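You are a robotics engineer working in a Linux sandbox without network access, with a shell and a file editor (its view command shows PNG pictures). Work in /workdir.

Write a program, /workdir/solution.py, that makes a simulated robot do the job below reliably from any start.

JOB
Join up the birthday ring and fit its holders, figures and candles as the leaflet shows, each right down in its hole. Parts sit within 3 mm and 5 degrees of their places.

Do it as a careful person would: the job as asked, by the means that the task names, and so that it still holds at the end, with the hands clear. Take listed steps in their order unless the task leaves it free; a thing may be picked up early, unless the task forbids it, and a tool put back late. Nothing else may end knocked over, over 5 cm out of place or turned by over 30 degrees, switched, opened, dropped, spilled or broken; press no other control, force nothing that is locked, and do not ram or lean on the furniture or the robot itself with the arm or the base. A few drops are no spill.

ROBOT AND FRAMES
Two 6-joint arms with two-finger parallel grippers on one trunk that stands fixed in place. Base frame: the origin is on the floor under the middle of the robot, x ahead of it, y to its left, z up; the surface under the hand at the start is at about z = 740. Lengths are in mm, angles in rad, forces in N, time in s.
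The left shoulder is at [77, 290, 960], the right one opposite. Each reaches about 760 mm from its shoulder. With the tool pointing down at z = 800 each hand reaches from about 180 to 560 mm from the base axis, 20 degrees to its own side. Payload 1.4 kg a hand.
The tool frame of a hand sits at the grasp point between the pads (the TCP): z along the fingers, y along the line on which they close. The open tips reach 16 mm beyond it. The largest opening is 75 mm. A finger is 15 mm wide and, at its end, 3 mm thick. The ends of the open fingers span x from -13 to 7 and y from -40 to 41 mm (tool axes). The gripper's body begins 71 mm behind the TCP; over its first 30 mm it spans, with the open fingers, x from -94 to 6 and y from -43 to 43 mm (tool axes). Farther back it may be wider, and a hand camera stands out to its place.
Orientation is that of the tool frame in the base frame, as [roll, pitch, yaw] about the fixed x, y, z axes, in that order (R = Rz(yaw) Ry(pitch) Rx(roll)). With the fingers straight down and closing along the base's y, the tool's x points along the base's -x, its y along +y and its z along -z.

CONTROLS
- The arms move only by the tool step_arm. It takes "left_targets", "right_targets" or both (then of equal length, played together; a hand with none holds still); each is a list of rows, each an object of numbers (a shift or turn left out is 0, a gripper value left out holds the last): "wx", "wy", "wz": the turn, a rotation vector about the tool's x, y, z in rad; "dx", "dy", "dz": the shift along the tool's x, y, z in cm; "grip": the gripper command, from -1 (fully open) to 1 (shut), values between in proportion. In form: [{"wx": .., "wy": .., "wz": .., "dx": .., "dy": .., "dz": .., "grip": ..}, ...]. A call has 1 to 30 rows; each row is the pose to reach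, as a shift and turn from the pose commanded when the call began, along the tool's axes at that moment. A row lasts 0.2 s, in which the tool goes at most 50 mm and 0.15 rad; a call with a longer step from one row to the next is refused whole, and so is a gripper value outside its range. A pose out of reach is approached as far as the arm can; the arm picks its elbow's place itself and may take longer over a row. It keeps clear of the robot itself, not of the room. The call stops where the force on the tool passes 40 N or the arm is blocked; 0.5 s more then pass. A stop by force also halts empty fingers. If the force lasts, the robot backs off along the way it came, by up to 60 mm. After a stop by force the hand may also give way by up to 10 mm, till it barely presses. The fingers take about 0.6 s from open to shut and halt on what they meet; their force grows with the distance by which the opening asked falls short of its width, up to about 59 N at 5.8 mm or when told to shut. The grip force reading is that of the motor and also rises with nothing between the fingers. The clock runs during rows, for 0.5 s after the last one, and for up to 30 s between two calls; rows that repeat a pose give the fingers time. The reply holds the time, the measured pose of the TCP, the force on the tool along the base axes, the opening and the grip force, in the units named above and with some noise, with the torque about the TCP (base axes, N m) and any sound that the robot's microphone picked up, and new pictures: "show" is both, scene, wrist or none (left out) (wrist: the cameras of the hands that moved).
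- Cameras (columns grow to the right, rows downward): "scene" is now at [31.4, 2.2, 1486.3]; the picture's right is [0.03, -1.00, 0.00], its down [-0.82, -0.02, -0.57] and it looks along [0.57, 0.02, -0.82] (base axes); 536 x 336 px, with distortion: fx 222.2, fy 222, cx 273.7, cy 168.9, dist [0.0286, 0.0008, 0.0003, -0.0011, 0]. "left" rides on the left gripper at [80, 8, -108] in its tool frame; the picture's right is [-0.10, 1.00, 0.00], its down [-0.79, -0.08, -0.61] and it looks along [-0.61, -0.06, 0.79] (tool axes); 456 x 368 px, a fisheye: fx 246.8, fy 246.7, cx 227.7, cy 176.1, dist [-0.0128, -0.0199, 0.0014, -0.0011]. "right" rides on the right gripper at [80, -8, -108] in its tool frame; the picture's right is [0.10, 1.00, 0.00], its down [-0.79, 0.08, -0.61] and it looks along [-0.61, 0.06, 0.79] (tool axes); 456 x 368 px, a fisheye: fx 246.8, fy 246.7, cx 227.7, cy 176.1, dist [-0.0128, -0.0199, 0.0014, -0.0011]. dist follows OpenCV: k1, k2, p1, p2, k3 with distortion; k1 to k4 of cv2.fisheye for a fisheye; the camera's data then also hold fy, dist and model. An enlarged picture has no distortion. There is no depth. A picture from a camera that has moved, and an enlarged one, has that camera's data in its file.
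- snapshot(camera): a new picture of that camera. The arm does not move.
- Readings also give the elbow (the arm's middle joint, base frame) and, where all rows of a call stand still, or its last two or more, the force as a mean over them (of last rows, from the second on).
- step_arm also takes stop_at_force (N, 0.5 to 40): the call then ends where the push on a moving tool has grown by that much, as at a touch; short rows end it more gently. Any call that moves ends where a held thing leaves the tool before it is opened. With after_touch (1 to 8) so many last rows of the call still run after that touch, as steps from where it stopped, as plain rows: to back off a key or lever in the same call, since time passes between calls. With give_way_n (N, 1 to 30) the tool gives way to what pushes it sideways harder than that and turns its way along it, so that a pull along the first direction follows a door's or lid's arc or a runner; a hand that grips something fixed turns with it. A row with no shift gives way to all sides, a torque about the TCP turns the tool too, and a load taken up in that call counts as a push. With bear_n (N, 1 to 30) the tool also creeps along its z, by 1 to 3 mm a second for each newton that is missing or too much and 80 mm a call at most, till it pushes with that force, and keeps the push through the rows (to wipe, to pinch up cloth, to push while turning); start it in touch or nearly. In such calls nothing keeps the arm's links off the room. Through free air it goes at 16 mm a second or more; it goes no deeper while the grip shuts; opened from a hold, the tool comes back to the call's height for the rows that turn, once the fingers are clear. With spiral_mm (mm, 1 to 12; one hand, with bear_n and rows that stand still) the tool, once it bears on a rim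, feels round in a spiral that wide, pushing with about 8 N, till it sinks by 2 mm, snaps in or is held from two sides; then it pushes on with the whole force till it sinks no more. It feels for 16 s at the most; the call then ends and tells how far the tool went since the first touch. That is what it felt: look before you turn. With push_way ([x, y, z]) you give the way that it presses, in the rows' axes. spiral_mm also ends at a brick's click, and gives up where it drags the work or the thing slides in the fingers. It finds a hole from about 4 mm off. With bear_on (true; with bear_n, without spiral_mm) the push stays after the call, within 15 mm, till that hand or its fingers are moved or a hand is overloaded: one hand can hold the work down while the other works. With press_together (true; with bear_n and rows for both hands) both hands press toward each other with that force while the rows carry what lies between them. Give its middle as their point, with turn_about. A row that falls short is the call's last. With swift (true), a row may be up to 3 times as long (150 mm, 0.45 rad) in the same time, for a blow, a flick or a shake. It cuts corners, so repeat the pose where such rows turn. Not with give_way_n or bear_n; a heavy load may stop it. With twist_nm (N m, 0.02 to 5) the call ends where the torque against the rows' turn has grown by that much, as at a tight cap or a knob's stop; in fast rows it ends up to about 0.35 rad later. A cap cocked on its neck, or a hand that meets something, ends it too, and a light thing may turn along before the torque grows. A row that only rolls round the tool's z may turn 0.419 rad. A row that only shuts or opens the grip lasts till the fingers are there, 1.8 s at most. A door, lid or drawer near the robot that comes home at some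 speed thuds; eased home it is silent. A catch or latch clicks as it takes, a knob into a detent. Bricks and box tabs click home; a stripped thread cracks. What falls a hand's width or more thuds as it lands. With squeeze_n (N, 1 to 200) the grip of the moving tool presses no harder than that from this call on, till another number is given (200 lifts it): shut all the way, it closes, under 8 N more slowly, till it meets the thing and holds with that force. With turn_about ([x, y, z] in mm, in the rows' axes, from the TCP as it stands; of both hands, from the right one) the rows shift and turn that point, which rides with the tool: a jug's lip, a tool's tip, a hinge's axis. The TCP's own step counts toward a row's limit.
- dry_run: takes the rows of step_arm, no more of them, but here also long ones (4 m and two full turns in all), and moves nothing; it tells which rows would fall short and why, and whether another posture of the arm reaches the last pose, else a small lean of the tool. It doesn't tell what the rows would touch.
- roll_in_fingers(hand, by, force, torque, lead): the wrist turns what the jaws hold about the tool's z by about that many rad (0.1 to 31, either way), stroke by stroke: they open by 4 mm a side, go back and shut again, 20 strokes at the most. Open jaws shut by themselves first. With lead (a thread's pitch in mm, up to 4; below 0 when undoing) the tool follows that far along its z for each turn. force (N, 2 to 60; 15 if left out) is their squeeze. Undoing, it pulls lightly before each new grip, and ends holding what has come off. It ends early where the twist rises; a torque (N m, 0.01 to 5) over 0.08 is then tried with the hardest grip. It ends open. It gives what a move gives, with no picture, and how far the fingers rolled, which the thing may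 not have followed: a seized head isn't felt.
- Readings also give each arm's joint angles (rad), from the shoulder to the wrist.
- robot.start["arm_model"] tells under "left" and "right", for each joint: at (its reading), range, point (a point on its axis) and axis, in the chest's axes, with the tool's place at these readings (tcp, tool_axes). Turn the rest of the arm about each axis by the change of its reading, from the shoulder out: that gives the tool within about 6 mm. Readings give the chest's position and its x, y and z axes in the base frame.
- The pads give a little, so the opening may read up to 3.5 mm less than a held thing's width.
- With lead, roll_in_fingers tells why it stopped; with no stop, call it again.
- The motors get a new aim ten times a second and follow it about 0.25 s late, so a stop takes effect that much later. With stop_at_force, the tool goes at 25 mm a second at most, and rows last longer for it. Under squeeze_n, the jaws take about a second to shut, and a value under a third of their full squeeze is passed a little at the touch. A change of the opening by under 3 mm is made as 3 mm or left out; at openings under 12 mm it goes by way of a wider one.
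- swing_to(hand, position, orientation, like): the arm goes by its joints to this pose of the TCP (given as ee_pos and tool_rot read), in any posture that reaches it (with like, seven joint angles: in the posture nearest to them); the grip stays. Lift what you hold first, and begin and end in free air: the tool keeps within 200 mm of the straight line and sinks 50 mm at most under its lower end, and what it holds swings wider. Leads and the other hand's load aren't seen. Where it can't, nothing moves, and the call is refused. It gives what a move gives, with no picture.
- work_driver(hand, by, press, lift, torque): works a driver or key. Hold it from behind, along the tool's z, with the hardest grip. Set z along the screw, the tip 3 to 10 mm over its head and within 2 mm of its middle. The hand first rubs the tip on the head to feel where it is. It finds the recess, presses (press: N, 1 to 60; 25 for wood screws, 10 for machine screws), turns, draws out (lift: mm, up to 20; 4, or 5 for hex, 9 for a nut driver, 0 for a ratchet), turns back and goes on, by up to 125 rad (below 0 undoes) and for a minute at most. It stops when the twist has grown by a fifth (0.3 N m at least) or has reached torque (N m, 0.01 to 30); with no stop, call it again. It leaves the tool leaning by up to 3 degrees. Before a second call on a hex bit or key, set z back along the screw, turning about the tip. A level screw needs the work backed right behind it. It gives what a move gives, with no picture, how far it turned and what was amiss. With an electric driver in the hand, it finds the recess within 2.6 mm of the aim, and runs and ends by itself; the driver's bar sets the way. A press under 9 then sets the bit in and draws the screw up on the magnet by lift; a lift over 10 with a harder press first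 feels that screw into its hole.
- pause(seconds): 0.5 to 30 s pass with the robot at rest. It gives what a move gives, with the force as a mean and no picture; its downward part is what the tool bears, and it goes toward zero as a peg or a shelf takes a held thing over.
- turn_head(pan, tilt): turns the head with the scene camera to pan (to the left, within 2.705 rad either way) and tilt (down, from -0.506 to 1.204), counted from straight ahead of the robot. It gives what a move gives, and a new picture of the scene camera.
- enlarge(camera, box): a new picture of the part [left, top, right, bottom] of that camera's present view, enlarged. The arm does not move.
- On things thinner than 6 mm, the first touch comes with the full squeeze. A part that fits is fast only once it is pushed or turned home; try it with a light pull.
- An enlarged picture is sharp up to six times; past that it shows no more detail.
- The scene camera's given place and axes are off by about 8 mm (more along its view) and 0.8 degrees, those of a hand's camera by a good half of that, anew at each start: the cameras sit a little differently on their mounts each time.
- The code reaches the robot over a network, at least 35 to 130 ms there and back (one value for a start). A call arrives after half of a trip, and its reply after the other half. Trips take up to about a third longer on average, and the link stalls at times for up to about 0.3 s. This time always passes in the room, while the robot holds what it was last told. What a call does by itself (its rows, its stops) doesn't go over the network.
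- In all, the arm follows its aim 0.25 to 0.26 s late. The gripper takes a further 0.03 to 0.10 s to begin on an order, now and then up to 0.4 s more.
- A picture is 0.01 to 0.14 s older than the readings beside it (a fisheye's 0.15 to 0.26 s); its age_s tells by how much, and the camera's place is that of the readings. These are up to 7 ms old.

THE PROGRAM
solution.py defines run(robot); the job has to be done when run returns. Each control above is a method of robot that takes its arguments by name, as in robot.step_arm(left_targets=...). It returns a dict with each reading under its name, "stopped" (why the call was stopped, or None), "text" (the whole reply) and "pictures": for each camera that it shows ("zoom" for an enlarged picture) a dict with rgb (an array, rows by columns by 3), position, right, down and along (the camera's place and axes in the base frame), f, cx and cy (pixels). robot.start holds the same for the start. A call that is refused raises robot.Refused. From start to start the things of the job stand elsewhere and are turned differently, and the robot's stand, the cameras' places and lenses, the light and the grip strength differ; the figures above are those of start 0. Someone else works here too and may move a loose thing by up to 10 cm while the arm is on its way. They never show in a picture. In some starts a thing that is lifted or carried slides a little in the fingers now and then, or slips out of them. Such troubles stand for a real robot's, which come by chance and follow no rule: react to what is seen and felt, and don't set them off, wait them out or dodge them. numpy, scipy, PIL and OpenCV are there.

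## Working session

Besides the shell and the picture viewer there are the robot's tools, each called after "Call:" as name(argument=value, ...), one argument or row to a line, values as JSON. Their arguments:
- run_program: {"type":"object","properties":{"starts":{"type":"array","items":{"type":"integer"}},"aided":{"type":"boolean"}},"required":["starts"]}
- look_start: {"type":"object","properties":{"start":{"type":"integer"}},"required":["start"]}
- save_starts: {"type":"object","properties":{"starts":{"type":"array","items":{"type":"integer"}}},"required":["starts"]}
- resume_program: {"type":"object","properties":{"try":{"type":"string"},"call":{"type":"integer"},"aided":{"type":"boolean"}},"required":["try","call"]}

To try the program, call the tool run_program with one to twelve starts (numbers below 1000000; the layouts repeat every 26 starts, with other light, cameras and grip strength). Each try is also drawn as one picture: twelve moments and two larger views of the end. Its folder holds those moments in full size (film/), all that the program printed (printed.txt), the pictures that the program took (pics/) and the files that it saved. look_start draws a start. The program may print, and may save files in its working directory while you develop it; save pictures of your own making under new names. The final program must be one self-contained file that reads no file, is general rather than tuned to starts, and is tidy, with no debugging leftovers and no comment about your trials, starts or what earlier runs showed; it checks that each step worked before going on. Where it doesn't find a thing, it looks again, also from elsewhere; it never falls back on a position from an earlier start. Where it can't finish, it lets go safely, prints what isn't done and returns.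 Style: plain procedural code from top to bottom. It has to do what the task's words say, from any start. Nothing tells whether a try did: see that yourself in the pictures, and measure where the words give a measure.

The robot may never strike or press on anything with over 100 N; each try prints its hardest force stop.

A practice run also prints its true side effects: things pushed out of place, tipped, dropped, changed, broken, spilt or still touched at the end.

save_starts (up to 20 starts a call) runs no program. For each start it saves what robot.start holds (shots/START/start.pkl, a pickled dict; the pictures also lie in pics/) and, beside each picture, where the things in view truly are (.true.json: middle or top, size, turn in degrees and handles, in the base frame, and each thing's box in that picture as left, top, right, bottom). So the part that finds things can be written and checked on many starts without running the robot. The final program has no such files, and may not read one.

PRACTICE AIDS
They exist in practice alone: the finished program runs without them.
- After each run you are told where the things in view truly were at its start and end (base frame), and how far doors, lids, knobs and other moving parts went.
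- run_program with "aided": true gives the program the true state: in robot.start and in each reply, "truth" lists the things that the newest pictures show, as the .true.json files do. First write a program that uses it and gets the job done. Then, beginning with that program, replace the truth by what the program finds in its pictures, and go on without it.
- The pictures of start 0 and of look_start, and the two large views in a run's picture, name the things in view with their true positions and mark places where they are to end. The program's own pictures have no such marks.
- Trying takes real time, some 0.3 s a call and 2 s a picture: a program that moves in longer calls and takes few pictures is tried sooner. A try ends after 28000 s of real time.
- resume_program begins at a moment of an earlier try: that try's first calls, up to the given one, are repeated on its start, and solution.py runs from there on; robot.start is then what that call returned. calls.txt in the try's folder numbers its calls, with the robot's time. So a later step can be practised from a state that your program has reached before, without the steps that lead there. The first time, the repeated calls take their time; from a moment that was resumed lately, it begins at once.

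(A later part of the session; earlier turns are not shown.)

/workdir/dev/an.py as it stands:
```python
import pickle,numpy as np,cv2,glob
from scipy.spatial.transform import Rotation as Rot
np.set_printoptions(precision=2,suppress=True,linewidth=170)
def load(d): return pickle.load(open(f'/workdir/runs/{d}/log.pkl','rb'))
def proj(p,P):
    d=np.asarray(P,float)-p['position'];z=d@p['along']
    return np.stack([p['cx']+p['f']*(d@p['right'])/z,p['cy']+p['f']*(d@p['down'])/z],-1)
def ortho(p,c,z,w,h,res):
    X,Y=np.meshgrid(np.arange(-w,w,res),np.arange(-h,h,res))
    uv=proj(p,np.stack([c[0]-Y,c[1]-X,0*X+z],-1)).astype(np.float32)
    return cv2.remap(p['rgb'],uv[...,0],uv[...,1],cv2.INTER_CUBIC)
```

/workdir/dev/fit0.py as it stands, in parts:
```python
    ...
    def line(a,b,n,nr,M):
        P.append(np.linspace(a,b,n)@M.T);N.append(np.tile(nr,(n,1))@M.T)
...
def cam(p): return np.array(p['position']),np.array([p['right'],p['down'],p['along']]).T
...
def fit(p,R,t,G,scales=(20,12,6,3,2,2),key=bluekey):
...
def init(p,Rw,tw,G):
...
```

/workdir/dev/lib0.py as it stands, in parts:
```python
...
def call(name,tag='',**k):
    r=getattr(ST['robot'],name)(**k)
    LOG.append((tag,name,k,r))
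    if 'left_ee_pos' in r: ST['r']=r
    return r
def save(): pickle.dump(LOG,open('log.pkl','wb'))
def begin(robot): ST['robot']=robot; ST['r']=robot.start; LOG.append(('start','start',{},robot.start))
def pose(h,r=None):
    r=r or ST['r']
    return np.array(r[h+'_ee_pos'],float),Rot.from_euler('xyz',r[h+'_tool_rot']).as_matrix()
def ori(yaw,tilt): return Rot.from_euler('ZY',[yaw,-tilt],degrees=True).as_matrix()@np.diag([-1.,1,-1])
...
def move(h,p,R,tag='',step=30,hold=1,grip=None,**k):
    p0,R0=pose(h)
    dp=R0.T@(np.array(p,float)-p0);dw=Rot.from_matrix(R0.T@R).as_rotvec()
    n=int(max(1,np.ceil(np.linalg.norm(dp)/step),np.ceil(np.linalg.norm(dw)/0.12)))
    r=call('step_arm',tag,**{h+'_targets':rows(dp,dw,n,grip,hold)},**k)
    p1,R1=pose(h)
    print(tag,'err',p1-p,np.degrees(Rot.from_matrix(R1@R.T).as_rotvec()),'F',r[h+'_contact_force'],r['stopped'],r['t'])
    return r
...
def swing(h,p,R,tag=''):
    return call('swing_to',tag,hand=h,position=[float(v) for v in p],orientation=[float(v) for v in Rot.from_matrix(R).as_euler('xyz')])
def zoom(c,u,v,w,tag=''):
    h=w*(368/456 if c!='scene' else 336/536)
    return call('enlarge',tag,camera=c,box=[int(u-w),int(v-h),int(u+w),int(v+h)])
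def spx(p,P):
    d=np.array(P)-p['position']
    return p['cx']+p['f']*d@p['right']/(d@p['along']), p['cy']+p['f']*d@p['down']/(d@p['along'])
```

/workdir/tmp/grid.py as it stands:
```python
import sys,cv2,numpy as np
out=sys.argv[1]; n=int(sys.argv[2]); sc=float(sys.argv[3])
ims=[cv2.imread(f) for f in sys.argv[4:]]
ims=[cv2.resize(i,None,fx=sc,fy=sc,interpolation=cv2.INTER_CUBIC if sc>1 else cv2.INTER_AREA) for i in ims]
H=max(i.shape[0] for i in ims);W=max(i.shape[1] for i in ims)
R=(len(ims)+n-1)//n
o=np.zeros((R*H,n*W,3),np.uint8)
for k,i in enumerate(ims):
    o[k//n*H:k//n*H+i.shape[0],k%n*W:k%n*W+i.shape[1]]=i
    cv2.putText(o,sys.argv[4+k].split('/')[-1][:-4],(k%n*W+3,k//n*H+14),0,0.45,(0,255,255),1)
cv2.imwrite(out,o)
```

View /workdir/tmp/a.png

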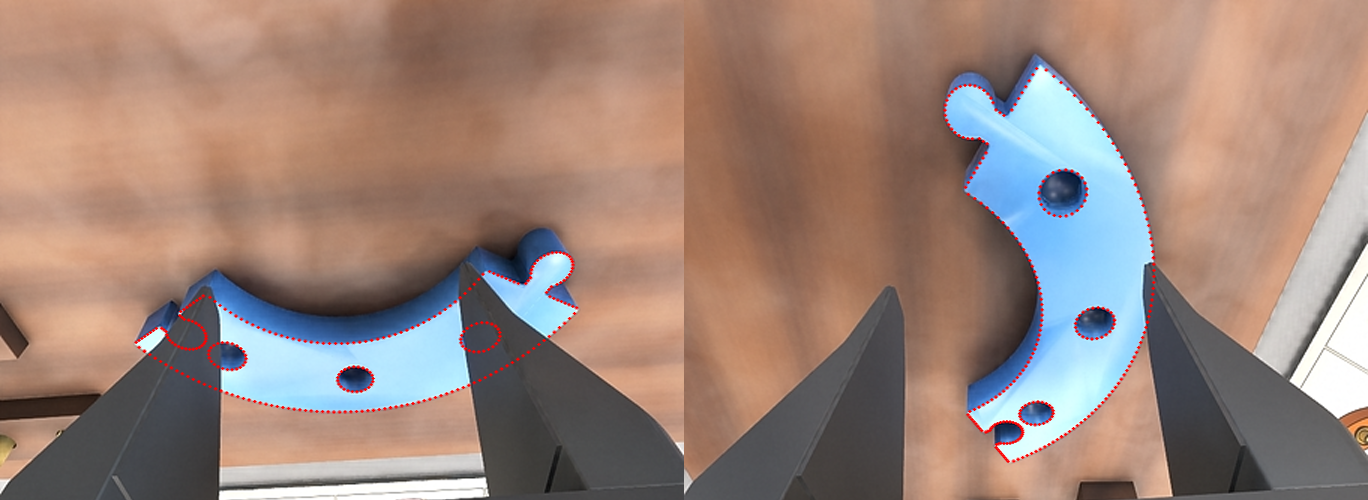

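```bash
cd /workdir
cat > dev/kin0.py <<'E'
SIDE={'left':-1,'right':1}
def rot(axis,a):
    c,s=np.cos(a),np.sin(a);i,j=(axis+1)%3,(axis+2)%3
    M=np.eye(3);M[i,i]=M[j,j]=c;M[i,j]=-s;M[j,i]=s
    return M
def canon(h,q):
    s=SIDE[h];return np.array([s*q[0],q[1],q[3],q[4],s*(q[5]-np.pi/2),s*q[6]])
LINK=np.array([[20,0,0],[0,0,264],[-60,0,245],[0,0,74],[0,0,0],[44,0,166.25]])
def chain(h,a):
    p=np.array([60,-300.*SIDE[h],960]);R=np.eye(3);o=[]
    for ax,v,l in zip((2,1,1,1,0,2),a,LINK):
        R=R@rot(ax,v);o.append((p,R[:,ax]));p=p+R@l
    return p,R,o
def fk(h,a): return chain(h,a)[:2]
def ik(h,p,R):
    w=p-R@LINK[5]-[60,-300*SIDE[h],960]
    a1=np.arctan2(w[1],w[0]);M=rot(2,-a1)@R
    pitch=np.arctan2(M[0,2],M[2,2])%(2*np.pi);a5=-np.arcsin(M[1,2]);a6=np.arctan2(M[1,0],M[1,1])
    x=np.hypot(w[0],w[1])-20-74*np.sin(pitch);z=w[2]-74*np.cos(pitch)
    l2=np.hypot(60,245);c=(x*x+z*z-264**2-l2**2)/(2*264*l2)
    if abs(c)>1: return None
    b=np.arccos(c);a2=np.arctan2(x,z)-np.arctan2(l2*np.sin(b),264+l2*c);a3=b+np.arctan2(60,245)
    return np.array([a1,a2,a3,pitch-a2-a3,a5,a6])
def torque(h,a):
    p,R,o=chain(h,a)
    M=[(1,1.3,(o[1][0]+o[2][0])/2),(2,1.0,(o[2][0]+o[3][0])/2),(3,.45,o[4][0]),(5,1.0,p+R@[-44,0,-100])]
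    return np.array([sum(m*np.cross(c-o[j][0],[0,0,-9.81e-3])@o[j][1] for k,m,c in M if k>=j) for j in range(6)])
def mount(h):
    s=-SIDE[h]
    al=np.array([-.61,-.06*s,.79]);al/=np.linalg.norm(al);r=np.array([-.1*s,1,0]);r-=al*(r@al);r/=np.linalg.norm(r)
    return np.array([80,8.*s,-108]),np.array([r,np.cross(al,r),al]).T
E
cat > tmp/t.py <<'E'
import sys;sys.path.insert(0,'dev')
from fit0 import *
exec(open('dev/kin0.py').read())
L=load('008_start5')
G={'Ro': 113.37, 'Ri': 66.33, 'gap': 0.22, 'kd': 10.48, 'kr': 8.0, 'nw': 5.26, 'sd': 10.43, 'sr': 8.79, 'sw': 5.98, 'hr': 8.62, 'H': 20.0}
Rw=np.eye(3);tw=np.array([430-71.3,205,748.])
D=[];last=None
for t,n,k,r in L:
    if 'left_ee_pos' in r: last=r
    if t=='pose' and n=='enlarge':
        p=r['pictures']['zoom'];R,tt,_,_=fit(p,*init(p,Rw,tw,G),G)
        Rt=Rw@R.T;ct=tw-Rt@tt
        pe=np.array(last['left_ee_pos']);Re=Rot.from_euler('xyz',last['left_tool_rot']).as_matrix()
        a=ik('left',pe,Re);c,Rc=cam(p)
        print(np.degrees(a-canon('left',last['left_joint angles'])),Re.T@(c-pe),Rot.from_matrix(Re.T@Rc).as_rotvec(degrees=True),torque('left',a))
        D.append((a,ct,Rt,Re.T@(c-pe),Re.T@Rc))
mp=np.mean([d[3] for d in D],0);mR=Rot.from_matrix([d[4] for d in D]).mean().as_matrix()
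for ks in (0.01,1):
  def f(x,show=0):
    o=[]
    for a,ct,Rt,_,_ in D:
        p,R=fk('left',a+np.radians(x[:6]+x[15:21]*torque('left',a)))
        c=p+R@(mp+x[6:9])+x[12:15];Rc=R@mR@Rot.from_rotvec(x[9:12],degrees=True).as_matrix()
        v=np.array([0,0,140.])
        e=np.r_[c+Rc@v-ct-Rt@v,Rot.from_matrix(Rc@Rt.T).as_rotvec(degrees=True)]
        if show:print(e)
        o+=[e[:3]/0.7,e[3:]/0.2]
    return np.r_[np.concatenate(o),x[:6]/2.5,x[6:9]/4,x[9:12]/.5,x[12:15]/1,x[15:21]/ks]
  x=least_squares(f,np.zeros(21)).x;print(x[:6],x[6:12],x[12:15],x[15:]);f(x,1)
pickle.dump((x,mp,mR),open('tmp/cal5.pkl','wb'))
print(mp,mR.round(4).tolist(),x.round(3).tolist())
E
python3 tmp/t.py
```

```text
[-0.05  0.02  0.03 -0.02 -0.03 -0.03] [  78.74    6.82 -107.  ] [-28.43 -31.23  91.85] [ 0.    7.95  4.18  0.01  0.   -0.  ]
[ 0.03 -0.04  0.07 -0.05  0.08 -0.01] [  79.      6.75 -106.79] [-28.43 -31.22  91.89] [0.   5.45 4.01 0.69 0.08 0.  ]
[ 0.   -0.04 -0.05  0.01  0.05  0.05] [  78.94    7.8  -106.67] [-28.38 -31.23  91.77] [ 0.    5.81  4.02  0.61 -0.14 -0.  ]
[ 0.04 -0.    0.05 -0.11 -0.03  0.02] [  80.1     6.51 -107.07] [-28.49 -31.24  91.88] [0.   6.77 3.92 0.27 0.25 0.  ]
[ 0.07  0.    0.08 -0.09  0.   -0.06] [  78.81    8.61 -107.26] [-28.25 -31.41  91.8 ] [ 0.    8.17  4.21  0.    0.   -0.  ]
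[ 0.02  0.01  0.1  -0.06  0.05  0.05] [  80.25    6.31 -106.81] [-28.59 -31.26  91.81] [ 0.    7.95  4.16 -0.01 -0.    0.  ]
[ 0.   -0.01  0.03 -0.01  0.02 -0.03] [  78.45    7.35 -107.37] [-28.42 -31.24  91.83] [ 0.   10.17  4.01 -0.57 -0.04  0.  ]
[-0.03  0.05 -0.04  0.03  0.07 -0.04] [  79.67    7.1  -106.37] [-28.44 -31.26  91.81] [ 0.    4.2   3.72  1.09 -0.01  0.  ]
[-0.06 -1.52  2.52 -4.24  0.64  0.73] [-1.51  1.35 -4.68 -0.39  0.37  0.26] [-5.39 -0.13  2.37] [ 0.    0.01  0.   -0.    0.    0.  ]
[ 1.08  0.53 -0.38 -0.02 -0.09 -0.  ]
[-0.67 -0.36 -1.03 -0.04 -0.15  0.24]
[-0.57 -0.57 -1.1  -0.25  0.04  0.05]
[ 0.62  1.59  0.28 -0.02 -0.22 -0.1 ]
[ 1.4   0.27  0.07  0.01  0.01 -0.03]
[ 0.19 -0.4   0.13 -0.19  0.14 -0.33]
[ 1.41 -1.19  2.06  0.17  0.4  -0.37]
[-0.81  0.2  -1.19 -0.26 -0.03  0.19]
[-0.02 -4.18  1.74 -3.52  0.66  0.76] [-0.78  1.38 -2.48 -0.53  0.38  0.27] [-3.31 -0.81  0.7 ] [-0.    0.25  0.24  0.81  1.6   0.  ]
[ 0.28  0.7  -0.22  0.01 -0.07  0.  ]
[-0.77 -0.32 -0.31 -0.12 -0.18  0.18]
[-0.68 -0.38 -0.4  -0.12 -0.    0.14]
[ 0.75  1.32  0.96 -0.26 -0.1  -0.18]
[ 0.88  0.9  -0.05 -0.09  0.19 -0.04]
[-0.31 -0.63  0.29 -0.04  0.2  -0.32]
[ 1.22 -1.18  0.26  0.25  0.41 -0.38]
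[ 0.25 -0.01 -0.88 -0.27 -0.13  0.2 ]
[  79.25    7.16 -106.92] [[-0.0979, -0.7878, -0.6081], [0.9952, -0.0782, -0.059], [-0.0011, -0.6109, 0.7917]] [-0.021, -4.178, 1.736, -3.525, 0.656, 0.762, -0.779, 1.378, -2.483, -0.529, 0.383, 0.273, -3.308, -0.81, 0.698, -0.0, 0.248, 0.245, 0.808, 1.599, 0.0]
```

```bash
cd /workdir; cat > dev/cal5.py <<'E'
X5=np.array([-0.021, -4.178, 1.736, -3.525, 0.656, 0.762, -0.779, 1.378, -2.483, -0.529, 0.383, 0.273, -3.308, -0.81, 0.698, -0.0, 0.248, 0.245, 0.808, 1.599, 0.0])
MP=np.array([79.25,7.16,-106.92])+X5[6:9]
MR=Rot.from_matrix([[-0.0979, -0.7878, -0.6081], [0.9952, -0.0782, -0.059], [-0.0011, -0.6109, 0.7917]]).as_matrix()@Rot.from_rotvec(X5[9:12],degrees=True).as_matrix()
def true_of(p,R):
    a=ik('left',p,R);p,R=fk('left',a+np.radians(X5[:6]+X5[15:21]*torque('left',a)));return p+X5[12:15],R
def read_of(p,R):
    a=ik('left',np.array(p,float)-X5[12:15],R);return fk('left',a-np.radians(X5[:6]+X5[15:21]*torque('left',a)))
def go(p,R,tag='go',fine=1,**k):
    t=read_of(p,R)
    for i in range(1+fine): move('left',*t,tag,**k)
def fpx(P):
    p,R=true_of(*pose('left'));d=MR.T@(R.T@(np.array(P)-p)-MP);th=np.arctan2(np.hypot(d[0],d[1]),d[2])
    return np.array([227.7,176.1])+246.8*th*d[:2]/np.hypot(d[0],d[1])
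E
cat dev/lib0.py dev/kin0.py dev/cal5.py > solution.py; cat >> solution.py <<'E'
def run(robot):
    begin(robot)
    swing('right',[230,-450,1030],ori(-28,0))
    p=call('turn_head',pan=0.1,tilt=0.95)['pictures']['scene']
    P=np.array([380,30,1000.]);v=P+[0,60,0]-p['position'];v/=np.linalg.norm(v)
    z=np.array([0,-1.,0]);z-=v*(z@v);z/=np.linalg.norm(z)
    for k,R in enumerate((np.array([np.cross(-v,z),-v,z]).T,np.array([-v,np.cross(z,-v),z]).T,np.array([np.cross(v,z),v,z]).T)):
        try:
            swing('left',*read_of(P,R))
            go(P,R,fine=0)
            call('step_arm',left_targets=[{'grip':0.2 if k==1 else -1}])
            u,w=spx(p,P+[0,70,0]);zoom('scene',u,w,90,'grip')
            u,w=spx(p,P+[0,25,0]);zoom('scene',u,w,44,'grip')
        except Exception as e: print(k,e)
    call('step_arm',left_targets=[{'grip':-1}])
    swing('left',[330,100,930],ori(-30,30))
    for name,P,up in (('holder',[335,15,760],35),('pear',[410,15,780],35),('toad',[410,-60,780],35),('tree',[425,-195,775],45),('candle',[485,40,800],30)):
        P=np.array(P,float)
        for dy in (0,):
            yaw={'candle':-15,'toad':-25,'tree':-35}.get(name,np.degrees(np.arctan2(P[1]-300,P[0]-60)))
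            R=ori(yaw,38);T=P-35*R[:,2]+[0,0,up-20]
            go(T+[0,0,60],R,fine=0);go(T,R)
            call('snapshot',name,camera='left')
            u,w=fpx(P);zoom('left',u,w,38 if name=='holder' else 60 if name!='candle' else 80,name)
            go(T+[0,0,60],R,fine=0)
    save()
E
```

```text
(no output)
```

Call:
run_program(
  starts=[5],
)

```text
start 5: the program ran to its end; ended at 40 s after 41 calls; force stops 0; side effects: none; picture: runs/009_start5/film.png
truly, at the start (base frame, mm): blue ring piece middle [430.0, 205.0, 758.0], turned -90.0 degrees; orange ring piece middle [504.0, 549.0, 758.0], turned 14.0 degrees; pink ring piece middle [270.0, 541.0, 758.0], turned 68.0 degrees; candle holder middle [335.0, 15.0, 760.0], turned -90.0 degrees; birthday candle middle [485.0, 40.0, 792.0], turned -90.0 degrees; candle holder middle [335.0, -60.0, 760.0], turned -90.0 degrees; birthday candle middle [485.0, 0.0, 792.0], turned -90.0 degrees; candle holder middle [335.0, -135.0, 760.0], turned -90.0 degrees; birthday candle middle [485.0, -40.0, 792.0], turned -90.0 degrees; candle holder middle [267.0, 15.0, 760.0], turned -90.0 degrees; birthday candle middle [485.0, -80.0, 792.0], turned -90.0 degrees; candle holder middle [267.0, -60.0, 760.0], turned -90.0 degrees; birthday candle middle [485.0, -120.0, 792.0], turned -90.0 degrees; candle holder middle [267.0, -135.0, 760.0], turned -90.0 degrees; birthday candle middle [485.0, -160.0, 792.0], turned -90.0 degrees; toadstool figure middle [410.0, -60.0, 777.0], turned -90.0 degrees
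truly, at the end (base frame, mm): blue ring piece middle [430.0, 205.0, 758.0], turned -90.0 degrees; pink ring piece middle [270.0, 541.0, 758.0], turned 68.0 degrees; candle holder middle [335.0, 15.0, 760.0], turned -90.0 degrees; birthday candle middle [485.0, 40.0, 792.0], turned -90.0 degrees; candle holder middle [335.0, -60.0, 760.0], turned -90.0 degrees; birthday candle middle [485.0, 0.0, 792.0], turned -90.0 degrees; candle holder middle [335.0, -135.0, 760.0], turned -90.0 degrees; birthday candle middle [485.0, -40.0, 792.0], turned -90.0 degrees; candle holder middle [267.0, 15.0, 760.0], turned -90.0 degrees; birthday candle middle [485.0, -80.0, 792.0], turned -90.0 degrees; candle holder middle [267.0, -60.0, 760.0], turned -90.0 degrees; birthday candle middle [485.0, -120.0, 792.0], turned -90.0 degrees; candle holder middle [267.0, -135.0, 760.0], turned -90.0 degrees; birthday candle middle [485.0, -160.0, 792.0], turned -90.0 degrees; toadstool figure middle [410.0, -60.0, 777.0], turned -90.0 degrees; fir figure middle [430.0, -203.0, 776.0], turned -119.0 degrees
0 it found no way there; nothing moved
1 it found no way there; nothing moved
go err [-0.9   0.37 -2.47] [0.06 0.19 0.02] F [-0.9, -0.4, 0.2] None 5.8
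go err [0.06 1.88 5.18] [-0.02 -0.49  0.39] F [-0.8, 0.7, 0.4] None 10.8
go err [ 0.06 -1.14  0.  ] [-0.19 -0.2   0.04] F [1.2, -1.4, 1.3] None 12.3
go err [-0.64  0.66 -1.2 ] [ 0.29  0.14 -0.18] F [-0.2, 0.3, 0.0] None 13.5
go err [ 1.36  1.18 -4.22] [ 0.31  0.16 -0.18] F [0.2, 0.3, 0.5] None 15.3
go err [-1.12 -2.12  4.92] [-0.52 -0.13 -0.25] F [-1.0, -0.3, 0.0] None 16.7
go err [ 1.08 -0.12  1.96] [-0.12 -0.01  0.09] F [-0.5, -1.2, 0.7] None 18.2
go err [ 0.48 -0.42 -0.24] [-0.12 -0.01  0.09] F [-0.3, -0.1, 0.5] None 19.3
go err [-0.32  0.48 -5.58] [ 0.35  0.43 -0.01] F [0.7, -0.8, -0.3] None 21.2
go err [-0.39 -0.03  5.25] [-0.13 -0.5  -0.42] F [-1.6, 0.4, 0.4] None 22.6
go err [ 0.05 -0.78  1.37] [-0.07 -0.01  0.22] F [0.8, -0.4, 0.2] None 24.0
go err [-0.45 -0.48 -0.53] [-0.07 -0.01  0.22] F [-1.0, -0.8, 0.1] None 25.1
go err [-0.79  1.07 -8.45] [ 0.63  0.6  -0.02] F [-0.5, -0.6, -0.2] None 26.9
go err [1.29 2.17 9.16] [-0.58 -0.65  0.39] F [-0.8, 0.4, -0.5] None 28.8
go err [ 2.04 -0.95  1.08] [-0.14  0.01 -0.18] F [-1.2, 1.9, 0.9] None 30.2
go err [-0.26 -0.55 -1.72] [ 0.24  0.24 -0.16] F [-0.8, 0.4, -0.5] None 31.3
go err [-2.61 -0.23 -8.04] [ 0.55  0.52 -0.37] F [0.6, 0.6, -0.5] None 33.0
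go err [-0.16  1.94  2.48] [-0.03 -0.13  0.53] F [0.7, -0.4, 0.3] None 35.5
go err [ 1.71 -1.04  5.47] [-0.43 -0.72  0.25] F [2.2, -1.3, 0.7] None 37.0
go err [-0.99 -2.14 -0.83] [-0.11  0.15 -0.26] F [2.0, -0.8, -0.7] None 38.0
go err [-1.16  0.64 -7.92] [ 0.21  0.4  -0.2 ] F [-1.8, 2.3, -2.0] None 39.8
```

```bash
cd /workdir; rm -f tmp/a.png; python3 tmp/grid.py tmp/a.png 4 0.95 runs/009_start5/pics/*zoom.png $(ls runs/009_start5/pics/*left.png | sed -n 2p)
```

```text
(no output)
```

View /workdir/tmp/a.png

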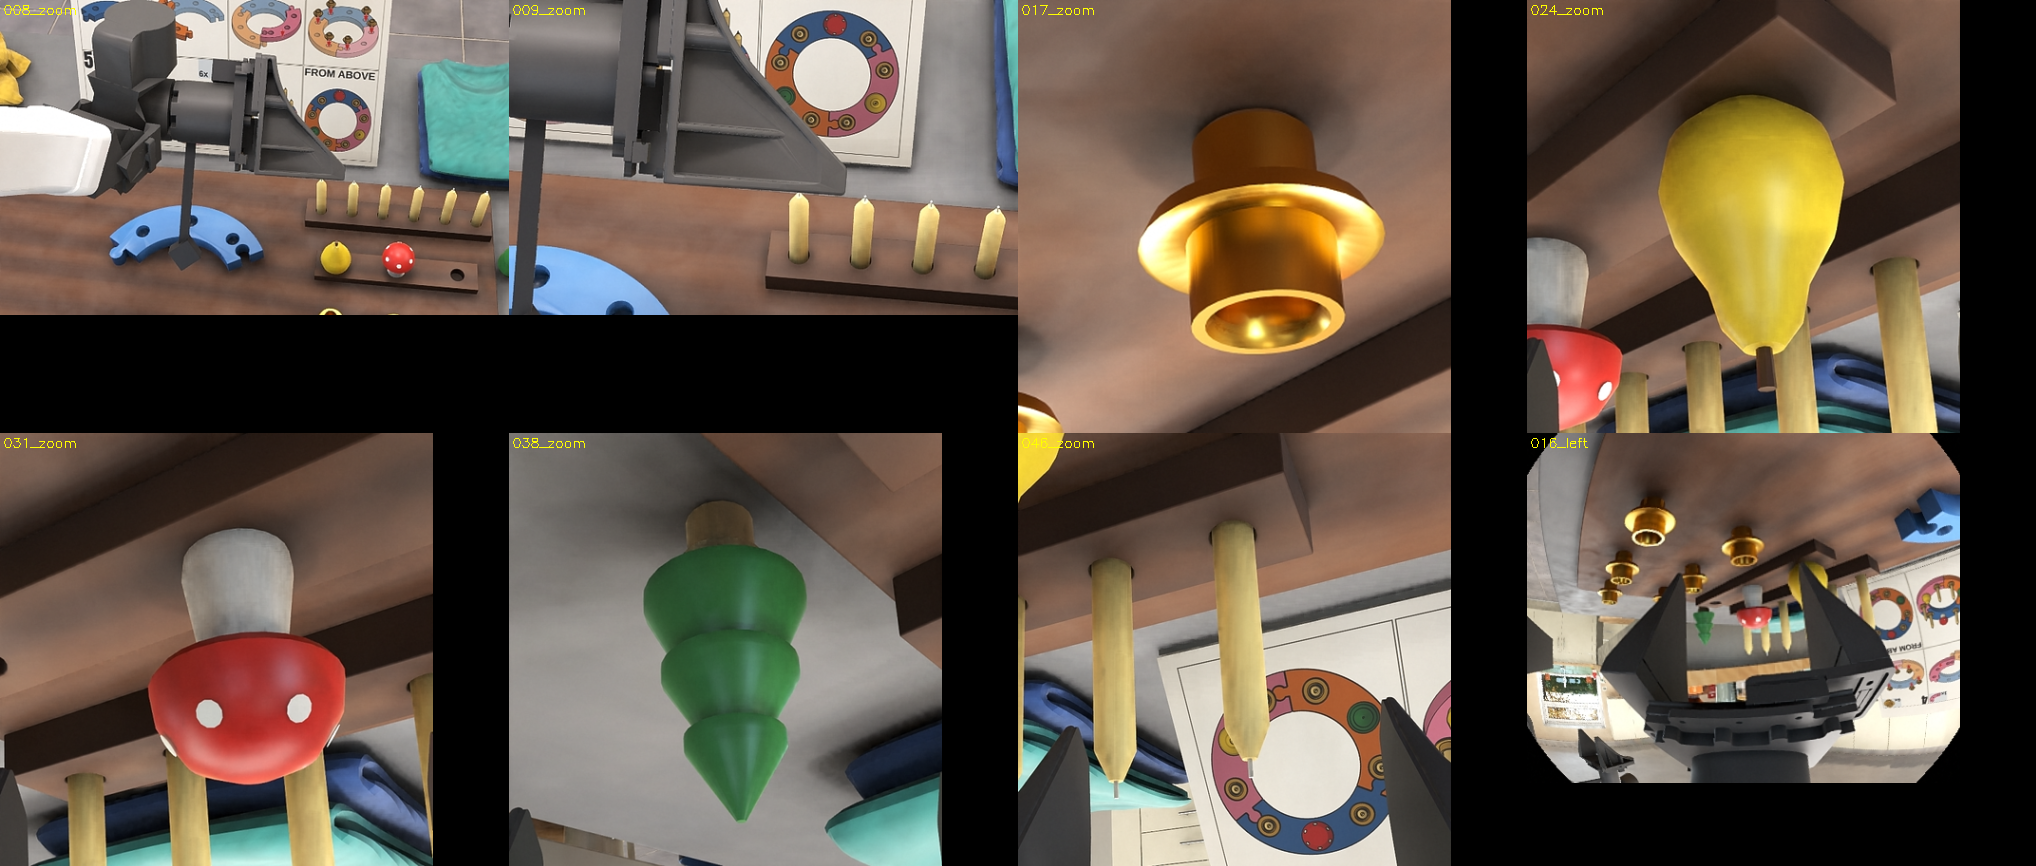

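```bash
cd /workdir; cat > tmp/t.py <<'E'
import sys;sys.path.insert(0,'dev')
from fit0 import *
exec(open('dev/kin0.py').read());exec(open('dev/cal5.py').read())
L=load('009_start5')
def rect(p,O,U,V,ur,vr,res,step):
    u,v=np.meshgrid(np.arange(*ur,res),np.arange(vr[1],vr[0],-res))
    uv=proj(p,O+u[...,None]*U+v[...,None]*V).astype(np.float32)
    im=cv2.remap(p['rgb'],uv[...,0],uv[...,1],cv2.INTER_CUBIC)
    im=(255*(im/255.)**0.7).astype(np.uint8);g=im.copy()
    for a in range(int(np.ceil(ur[0]/step))*step,ur[1],step):
        x=int((a-ur[0])/res);cv2.line(g,(x,0),(x,9999),(0,255,255),1);cv2.putText(im,str(a),(x,12),0,.4,(255,255,0));cv2.putText(g,str(a),(x,12),0,.4,(255,255,0))
    for a in range(int(np.ceil(vr[0]/step))*step,vr[1],step):
        y=int((vr[1]-a)/res);cv2.line(g,(0,y),(9999,y),(0,255,255),1);cv2.putText(im,str(a),(0,y),0,.4,(255,255,0));cv2.putText(g,str(a),(0,y),0,.4,(255,255,0))
    return cv2.addWeighted(im,.7,g,.3,0)
o=[]
for t,n,k,r in L:
    if 'left_ee_pos' in r: last=r
    if t=='grip':
        p,R=true_of(np.array(last['left_ee_pos']),Rot.from_euler('xyz',last['left_tool_rot']).as_matrix())
        pic=r['pictures']['zoom'];s=np.sign((pic['position']-p)@R[:,1])
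        if not o: o.append(rect(pic,p,R[:,2],-R[:,0],(-260,40),(-120,130),0.4,20))
        else: o.append(rect(pic,p+s*40*R[:,1],R[:,2],-R[:,0],(-110,30),(-25,100),0.2,10))
cv2.imwrite('tmp/a.png',np.hstack(o)[:,:,::-1])
E
python3 tmp/t.py
```

```text
(no output)
```

View /workdir/tmp/a.png

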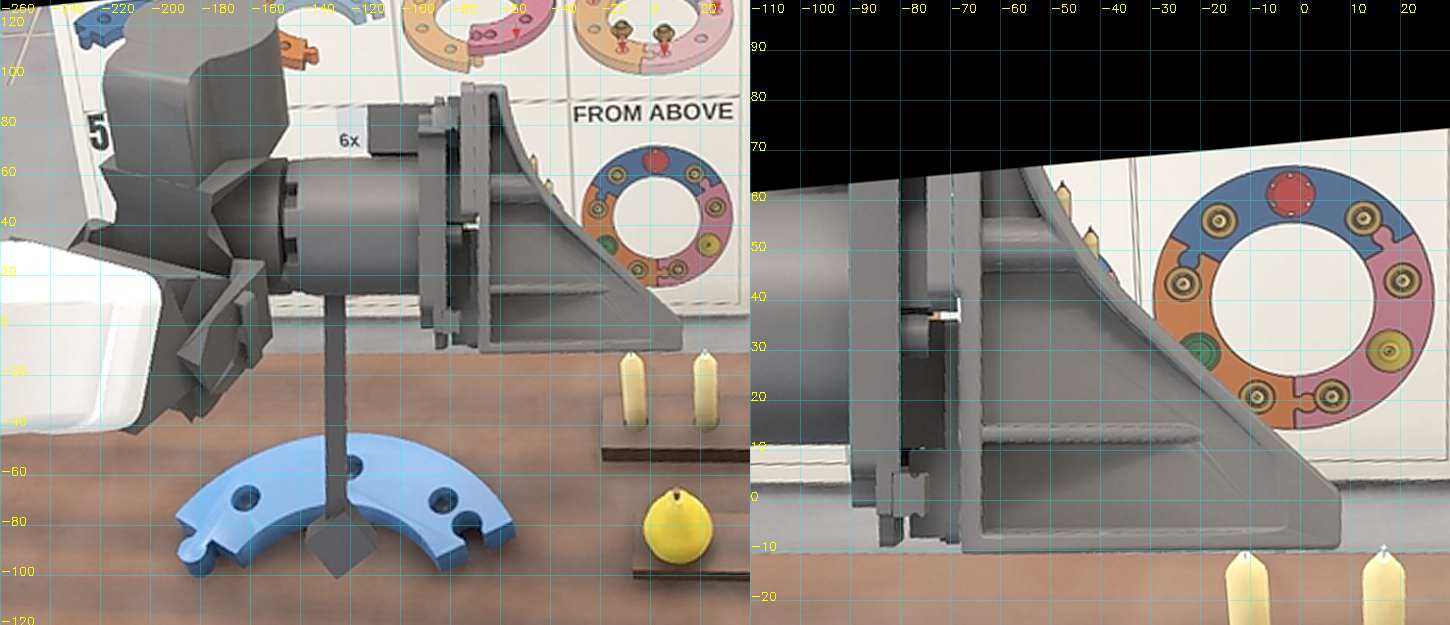

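```bash
cd /workdir
cat >> tmp/t.py <<'E'
o=[]
PP=dict(holder=[335,15,748],pear=[410,15,748],toad=[410,-60,748],tree=[430,-203,740],candle=[485,40,748])
for t,n,k,r in L:
    if 'left_ee_pos' in r: last=r
    if t in PP and n=='enlarge':
        p,R=true_of(np.array(last['left_ee_pos']),Rot.from_euler('xyz',last['left_tool_rot']).as_matrix())
        pic=dict(r['pictures']['zoom']);pic['position']=p+R@MP;pic['right'],pic['down'],pic['along']=(R@MR).T
        O=np.array(PP[t],float);v=O-pic['position'];print(t,v);U=np.cross(v,[0,0,1]);U/=np.linalg.norm(U)
        if t=='holder': o.append(rect(pic,O,U,np.array([0,0,1.]),(-20,20),(-6,34),0.0625,5))
        else: o.append(rect(pic,O,U,np.array([0,0,1.]),(-24,24) if t!='candle' else (-12,12),(-6,90),0.15,5))
cv2.imwrite('tmp/a.png',np.hstack([i[:640] for i in o])[:,:,::-1])
E
python3 tmp/t.py
```

```text
holder [  98.68 -115.01  -91.68]
pear [ 111.16 -101.31 -111.71]
toad [ 133.72  -70.58 -111.53]
tree [ 123.44 -100.96 -124.24]
candle [ 144.09  -45.74 -126.53]
```

View /workdir/tmp/a.png

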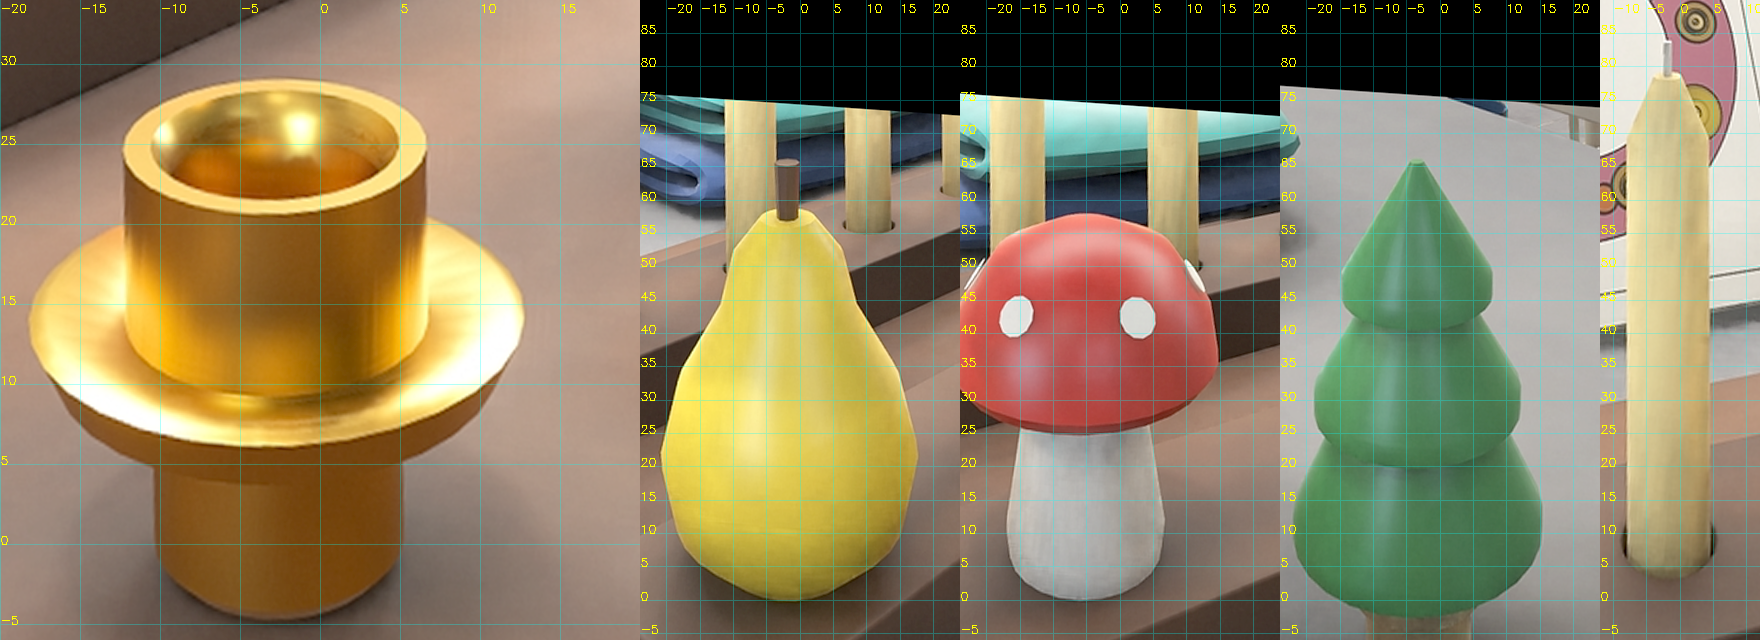

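```bash
cd /workdir
cat > tmp/t.py <<'E'
import sys;sys.path.insert(0,'dev')
from fit0 import *
exec(open('dev/kin0.py').read())
for run in ('009_start5','008_start5'):
  L=load(run);C=None;prev=None;D=[]
  for t,n,k,r in L:
    if n=='start': C=(np.array(r['left_ee_pos']),Rot.from_euler('xyz',r['left_tool_rot']).as_matrix())
    if n=='swing_to' and k['hand']=='left': C=(np.array(k['position']),Rot.from_euler('xyz',k['orientation']).as_matrix())
    elif n=='step_arm':
        w=k['left_targets'][-1]
        C=(C[0]+C[1]@np.array([w.get(a,0) for a in ('dx','dy','dz')])*10,C[1]@Rot.from_rotvec([w.get(a,0) for a in ('wx','wy','wz')]).as_matrix())
    else: continue
    a=ik('left',np.array(r['left_ee_pos']),Rot.from_euler('xyz',r['left_tool_rot']).as_matrix());ac=ik('left',*C)
    if prev is not None and (t!='s' or 1): print(n[:4],t,np.degrees(ac-prev).round(1),'lag',np.degrees(ac-a),torque('left',a)[1:4].round(1))
    prev=ac
E
python3 tmp/t.py | awk 'NR<=24 || (NR>25 && NR<44)'
```

```text
step go [ 0.1  0.4  0.2 -0.   0.1  0.2] lag [ 0.08  0.22 -0.16  0.28  0.15  0.16] [7.5 5.1 1.2]
step  [0. 0. 0. 0. 0. 0.] lag [ 0.03  0.27 -0.19  0.28  0.17  0.17] [7.5 5.1 1.2]
step  [0. 0. 0. 0. 0. 0.] lag [ 0.03  0.27 -0.19  0.28  0.17  0.17] [7.5 5.1 1.2]
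swin  [-20.8 -19.8  -2.2  62.7 -71.3  32.6] lag [-0.01 -0.41 -0.27  0.39 -0.19  0.11] [5.3 5.5 0.8]
step go [ -7.9  11.9   7.1 -25.2   3.3   6.4] lag [ 0.03  0.61 -0.27 -0.24  0.32  0.31] [6.3 5.  1. ]
step go [ -0.   11.1   5.2 -15.9   0.5   0.1] lag [ 0.16  0.56 -0.45  0.26  0.43  0.45] [6.9 4.1 1. ]
step go [ 0.2 -0.1 -0.1  0.4  0.1  0.2] lag [ 0.18  0.4  -0.43  0.11  0.42  0.26] [6.9 4.1 1. ]
step go [  0.1 -10.1  -5.4  15.1   0.   -0.2] lag [-0.09 -0.32 -0.46  0.52  0.25 -0.16] [6.5 4.9 1. ]
step go [  6.5   7.6 -16.3   8.   -0.2  -0.6] lag [ 0.1   0.42 -0.32  0.11 -0.02 -0.04] [7.8 5.4 1. ]
step go [  0.2   8.    6.1 -13.6  -0.3   0.1] lag [-0.01  0.54 -0.03 -0.21 -0.11 -0.01] [8.2 4.7 1. ]
step go [-0.1  0.2  0.3 -0.4 -0.1  0. ] lag [-0.03  0.43  0.03 -0.08 -0.14  0.11] [8.2 4.7 1. ]
step go [-0.  -7.5 -5.8 13.3 -0.   0.1] lag [-0.09 -0.34 -0.07  0.24 -0.17  0.05] [7.9 5.3 1. ]
step go [-11.   10.6 -17.4   8.5 -15.4 -20.3] lag [ 0.    0.5  -0.25  0.14 -0.13 -0.39] [9.4 5.5 0.9]
step go [  0.1   6.7   5.6 -11.7   0.1  -0.5] lag [ 0.06  0.54  0.01 -0.17 -0.   -0.12] [9.7 5.  0.9]
step go [ 0.1  0.   0.3 -0.3  0.1  0.3] lag [ 0.16  0.47 -0.01 -0.1   0.14  0.18] [9.7 5.  0.9]
step go [ 0.1 -6.  -5.8 11.8  0.1  0.3] lag [ 0.14 -0.5  -0.18  0.19  0.07  0.16] [9.5 5.4 0.9]
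step go [ -6.7  25.5 -47.7  19.8   1.9   2.8] lag [-0.04  1.13 -1.48  0.68  0.34  0.24] [12.4  5.8  1. ]
step go [ -0.2   3.9   8.2 -11.2   0.3   0.1] lag [-0.23  0.58 -0.27  0.2   0.05 -0.02] [12.6  5.7  1. ]
step go [-0.2 -0.4  0.9 -0.4 -0.3 -0.2] lag [-0.21  0.04  0.51 -0.35 -0.08 -0.09] [12.6  5.7  1. ]
step go [ 0.  -3.1 -8.1 10.9 -0.1 -0.1] lag [-0.05 -0.62  0.23 -0.13 -0.31 -0.19] [12.5  5.8  1. ]
step go [ 21.9 -29.5  47.4 -18.    1.    1.2] lag [-0.16 -0.34  0.32 -0.44  0.16  0.  ] [9.2 5.6 1. ]
step go [ -0.1   6.1   6.3 -12.3   0.3   0.3] lag [-0.14  0.37  0.21 -0.25  0.36  0.19] [9.5 5.2 1. ]
step go [0.  0.6 0.  0.2 0.2 0.2] lag [ 0.07  0.21  0.32 -0.27  0.18  0.26] [9.5 5.1 1. ]
step go [ 0.2 -5.7 -6.4 12.  -0.2  0.1] lag [ 0.04 -0.4  -0.51  0.75  0.    0.1 ] [9.3 5.5 1. ]
step go [ -4.8 -17.6  33.8 -39.7  -7.7  -3. ] lag [-0.03 -0.36  0.4  -0.43 -0.18 -0.03] [5.5 4.  0.7]
step fine [-0.4 -0.7  0.2 -0.2 -0.6 -0.7] lag [-0.16 -0.15  0.13 -0.28 -0.54 -0.14] [5.4 4.  0.7]
step go [13.6  2.5 -3.9  3.9 21.6 49.3] lag [ 0.14  0.12 -0.19  0.21  0.09  0.29] [5.8 4.  0.6]
step fine [ 0.3  0.5 -0.4  0.6  0.5  0.5] lag [ 0.33  0.27 -0.27  0.33  0.42  0.34] [5.8 4.  0.6]
step go [-23.3   7.6 -12.   15.9 -36.7 -98.9] lag [-0.33  0.54 -0.49  0.44 -0.25 -0.51] [6.7 3.9 0.3]
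step fine [-0.6  0.6 -0.5  0.5 -0.7 -0.9] lag [-0.19  0.52 -0.57  0.43 -0.09 -0.32] [6.8 3.9 0.3]
step go [ 15.2   8.6 -20.1  20.5  23.4 133.4] lag [-0.03  0.36 -0.49  0.48  0.14 -0.05] [8.2 4.2 0. ]
step fine [ 0.2 -0.1 -0.   0.2  0.2  0.3] lag [ 0.11  0.26 -0.47  0.66  0.43  0.31] [8.2 4.2 0. ]
step go [  -1.2   -1.6    2.4   -0.7    0.3 -140.9] lag [-0.19 -0.22 -0.02  0.06  0.07 -0.44] [ 8.   4.2 -0. ]
step fine [-0.3 -0.4  0.4 -0.6 -0.4 -0.8] lag [-0.33 -0.39  0.12 -0.26 -0.26 -0.5 ] [ 8.   4.2 -0. ]
step go [  3.4  21.8 -33.7  31.1   3.9  64.2] lag [-0.27  0.32 -0.22  0.08 -0.3   0.03] [10.1  4.  -0.5]
step fine [-0.   0.8 -0.4  0.4 -0.2  0.5] lag [-0.22  0.45 -0.37  0.29 -0.38  0.11] [10.2  4.  -0.6]
step go [ -1.5 -47.   85.5 -97.8  -2.9  12.7] lag [ 0.01 -0.   -0.03 -0.16  0.15  0.25] [4.2 3.7 1.1]
step fine [-0.  -0.2  0.2 -0.5  0.1 -0.3] lag [-0.04 -0.19  0.12 -0.31  0.08 -0.09] [4.2 3.7 1.1]
step go [ -2.6  16.1 -37.4  41.8  -6.4 -16.6] lag [-0.16  0.46 -0.55  0.46 -0.23 -0.15] [7.1 4.5 0.6]
step fine [-0.1  0.8 -0.7  0.7 -0.3 -0.1] lag [-0.19  0.26 -0.2   0.33 -0.34 -0.38] [7.2 4.5 0.6]
step s [ 0.   0.2 -0.3  0.1  0.   0. ] lag [-0.14  0.45 -0.44  0.38 -0.32 -0.34] [7.2 4.5 0.6]
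step s [ 0.   0.2 -0.3  0.1  0.   0. ] lag [-0.1   0.49 -0.4   0.22 -0.26 -0.29] [7.2 4.5 0.6]
```

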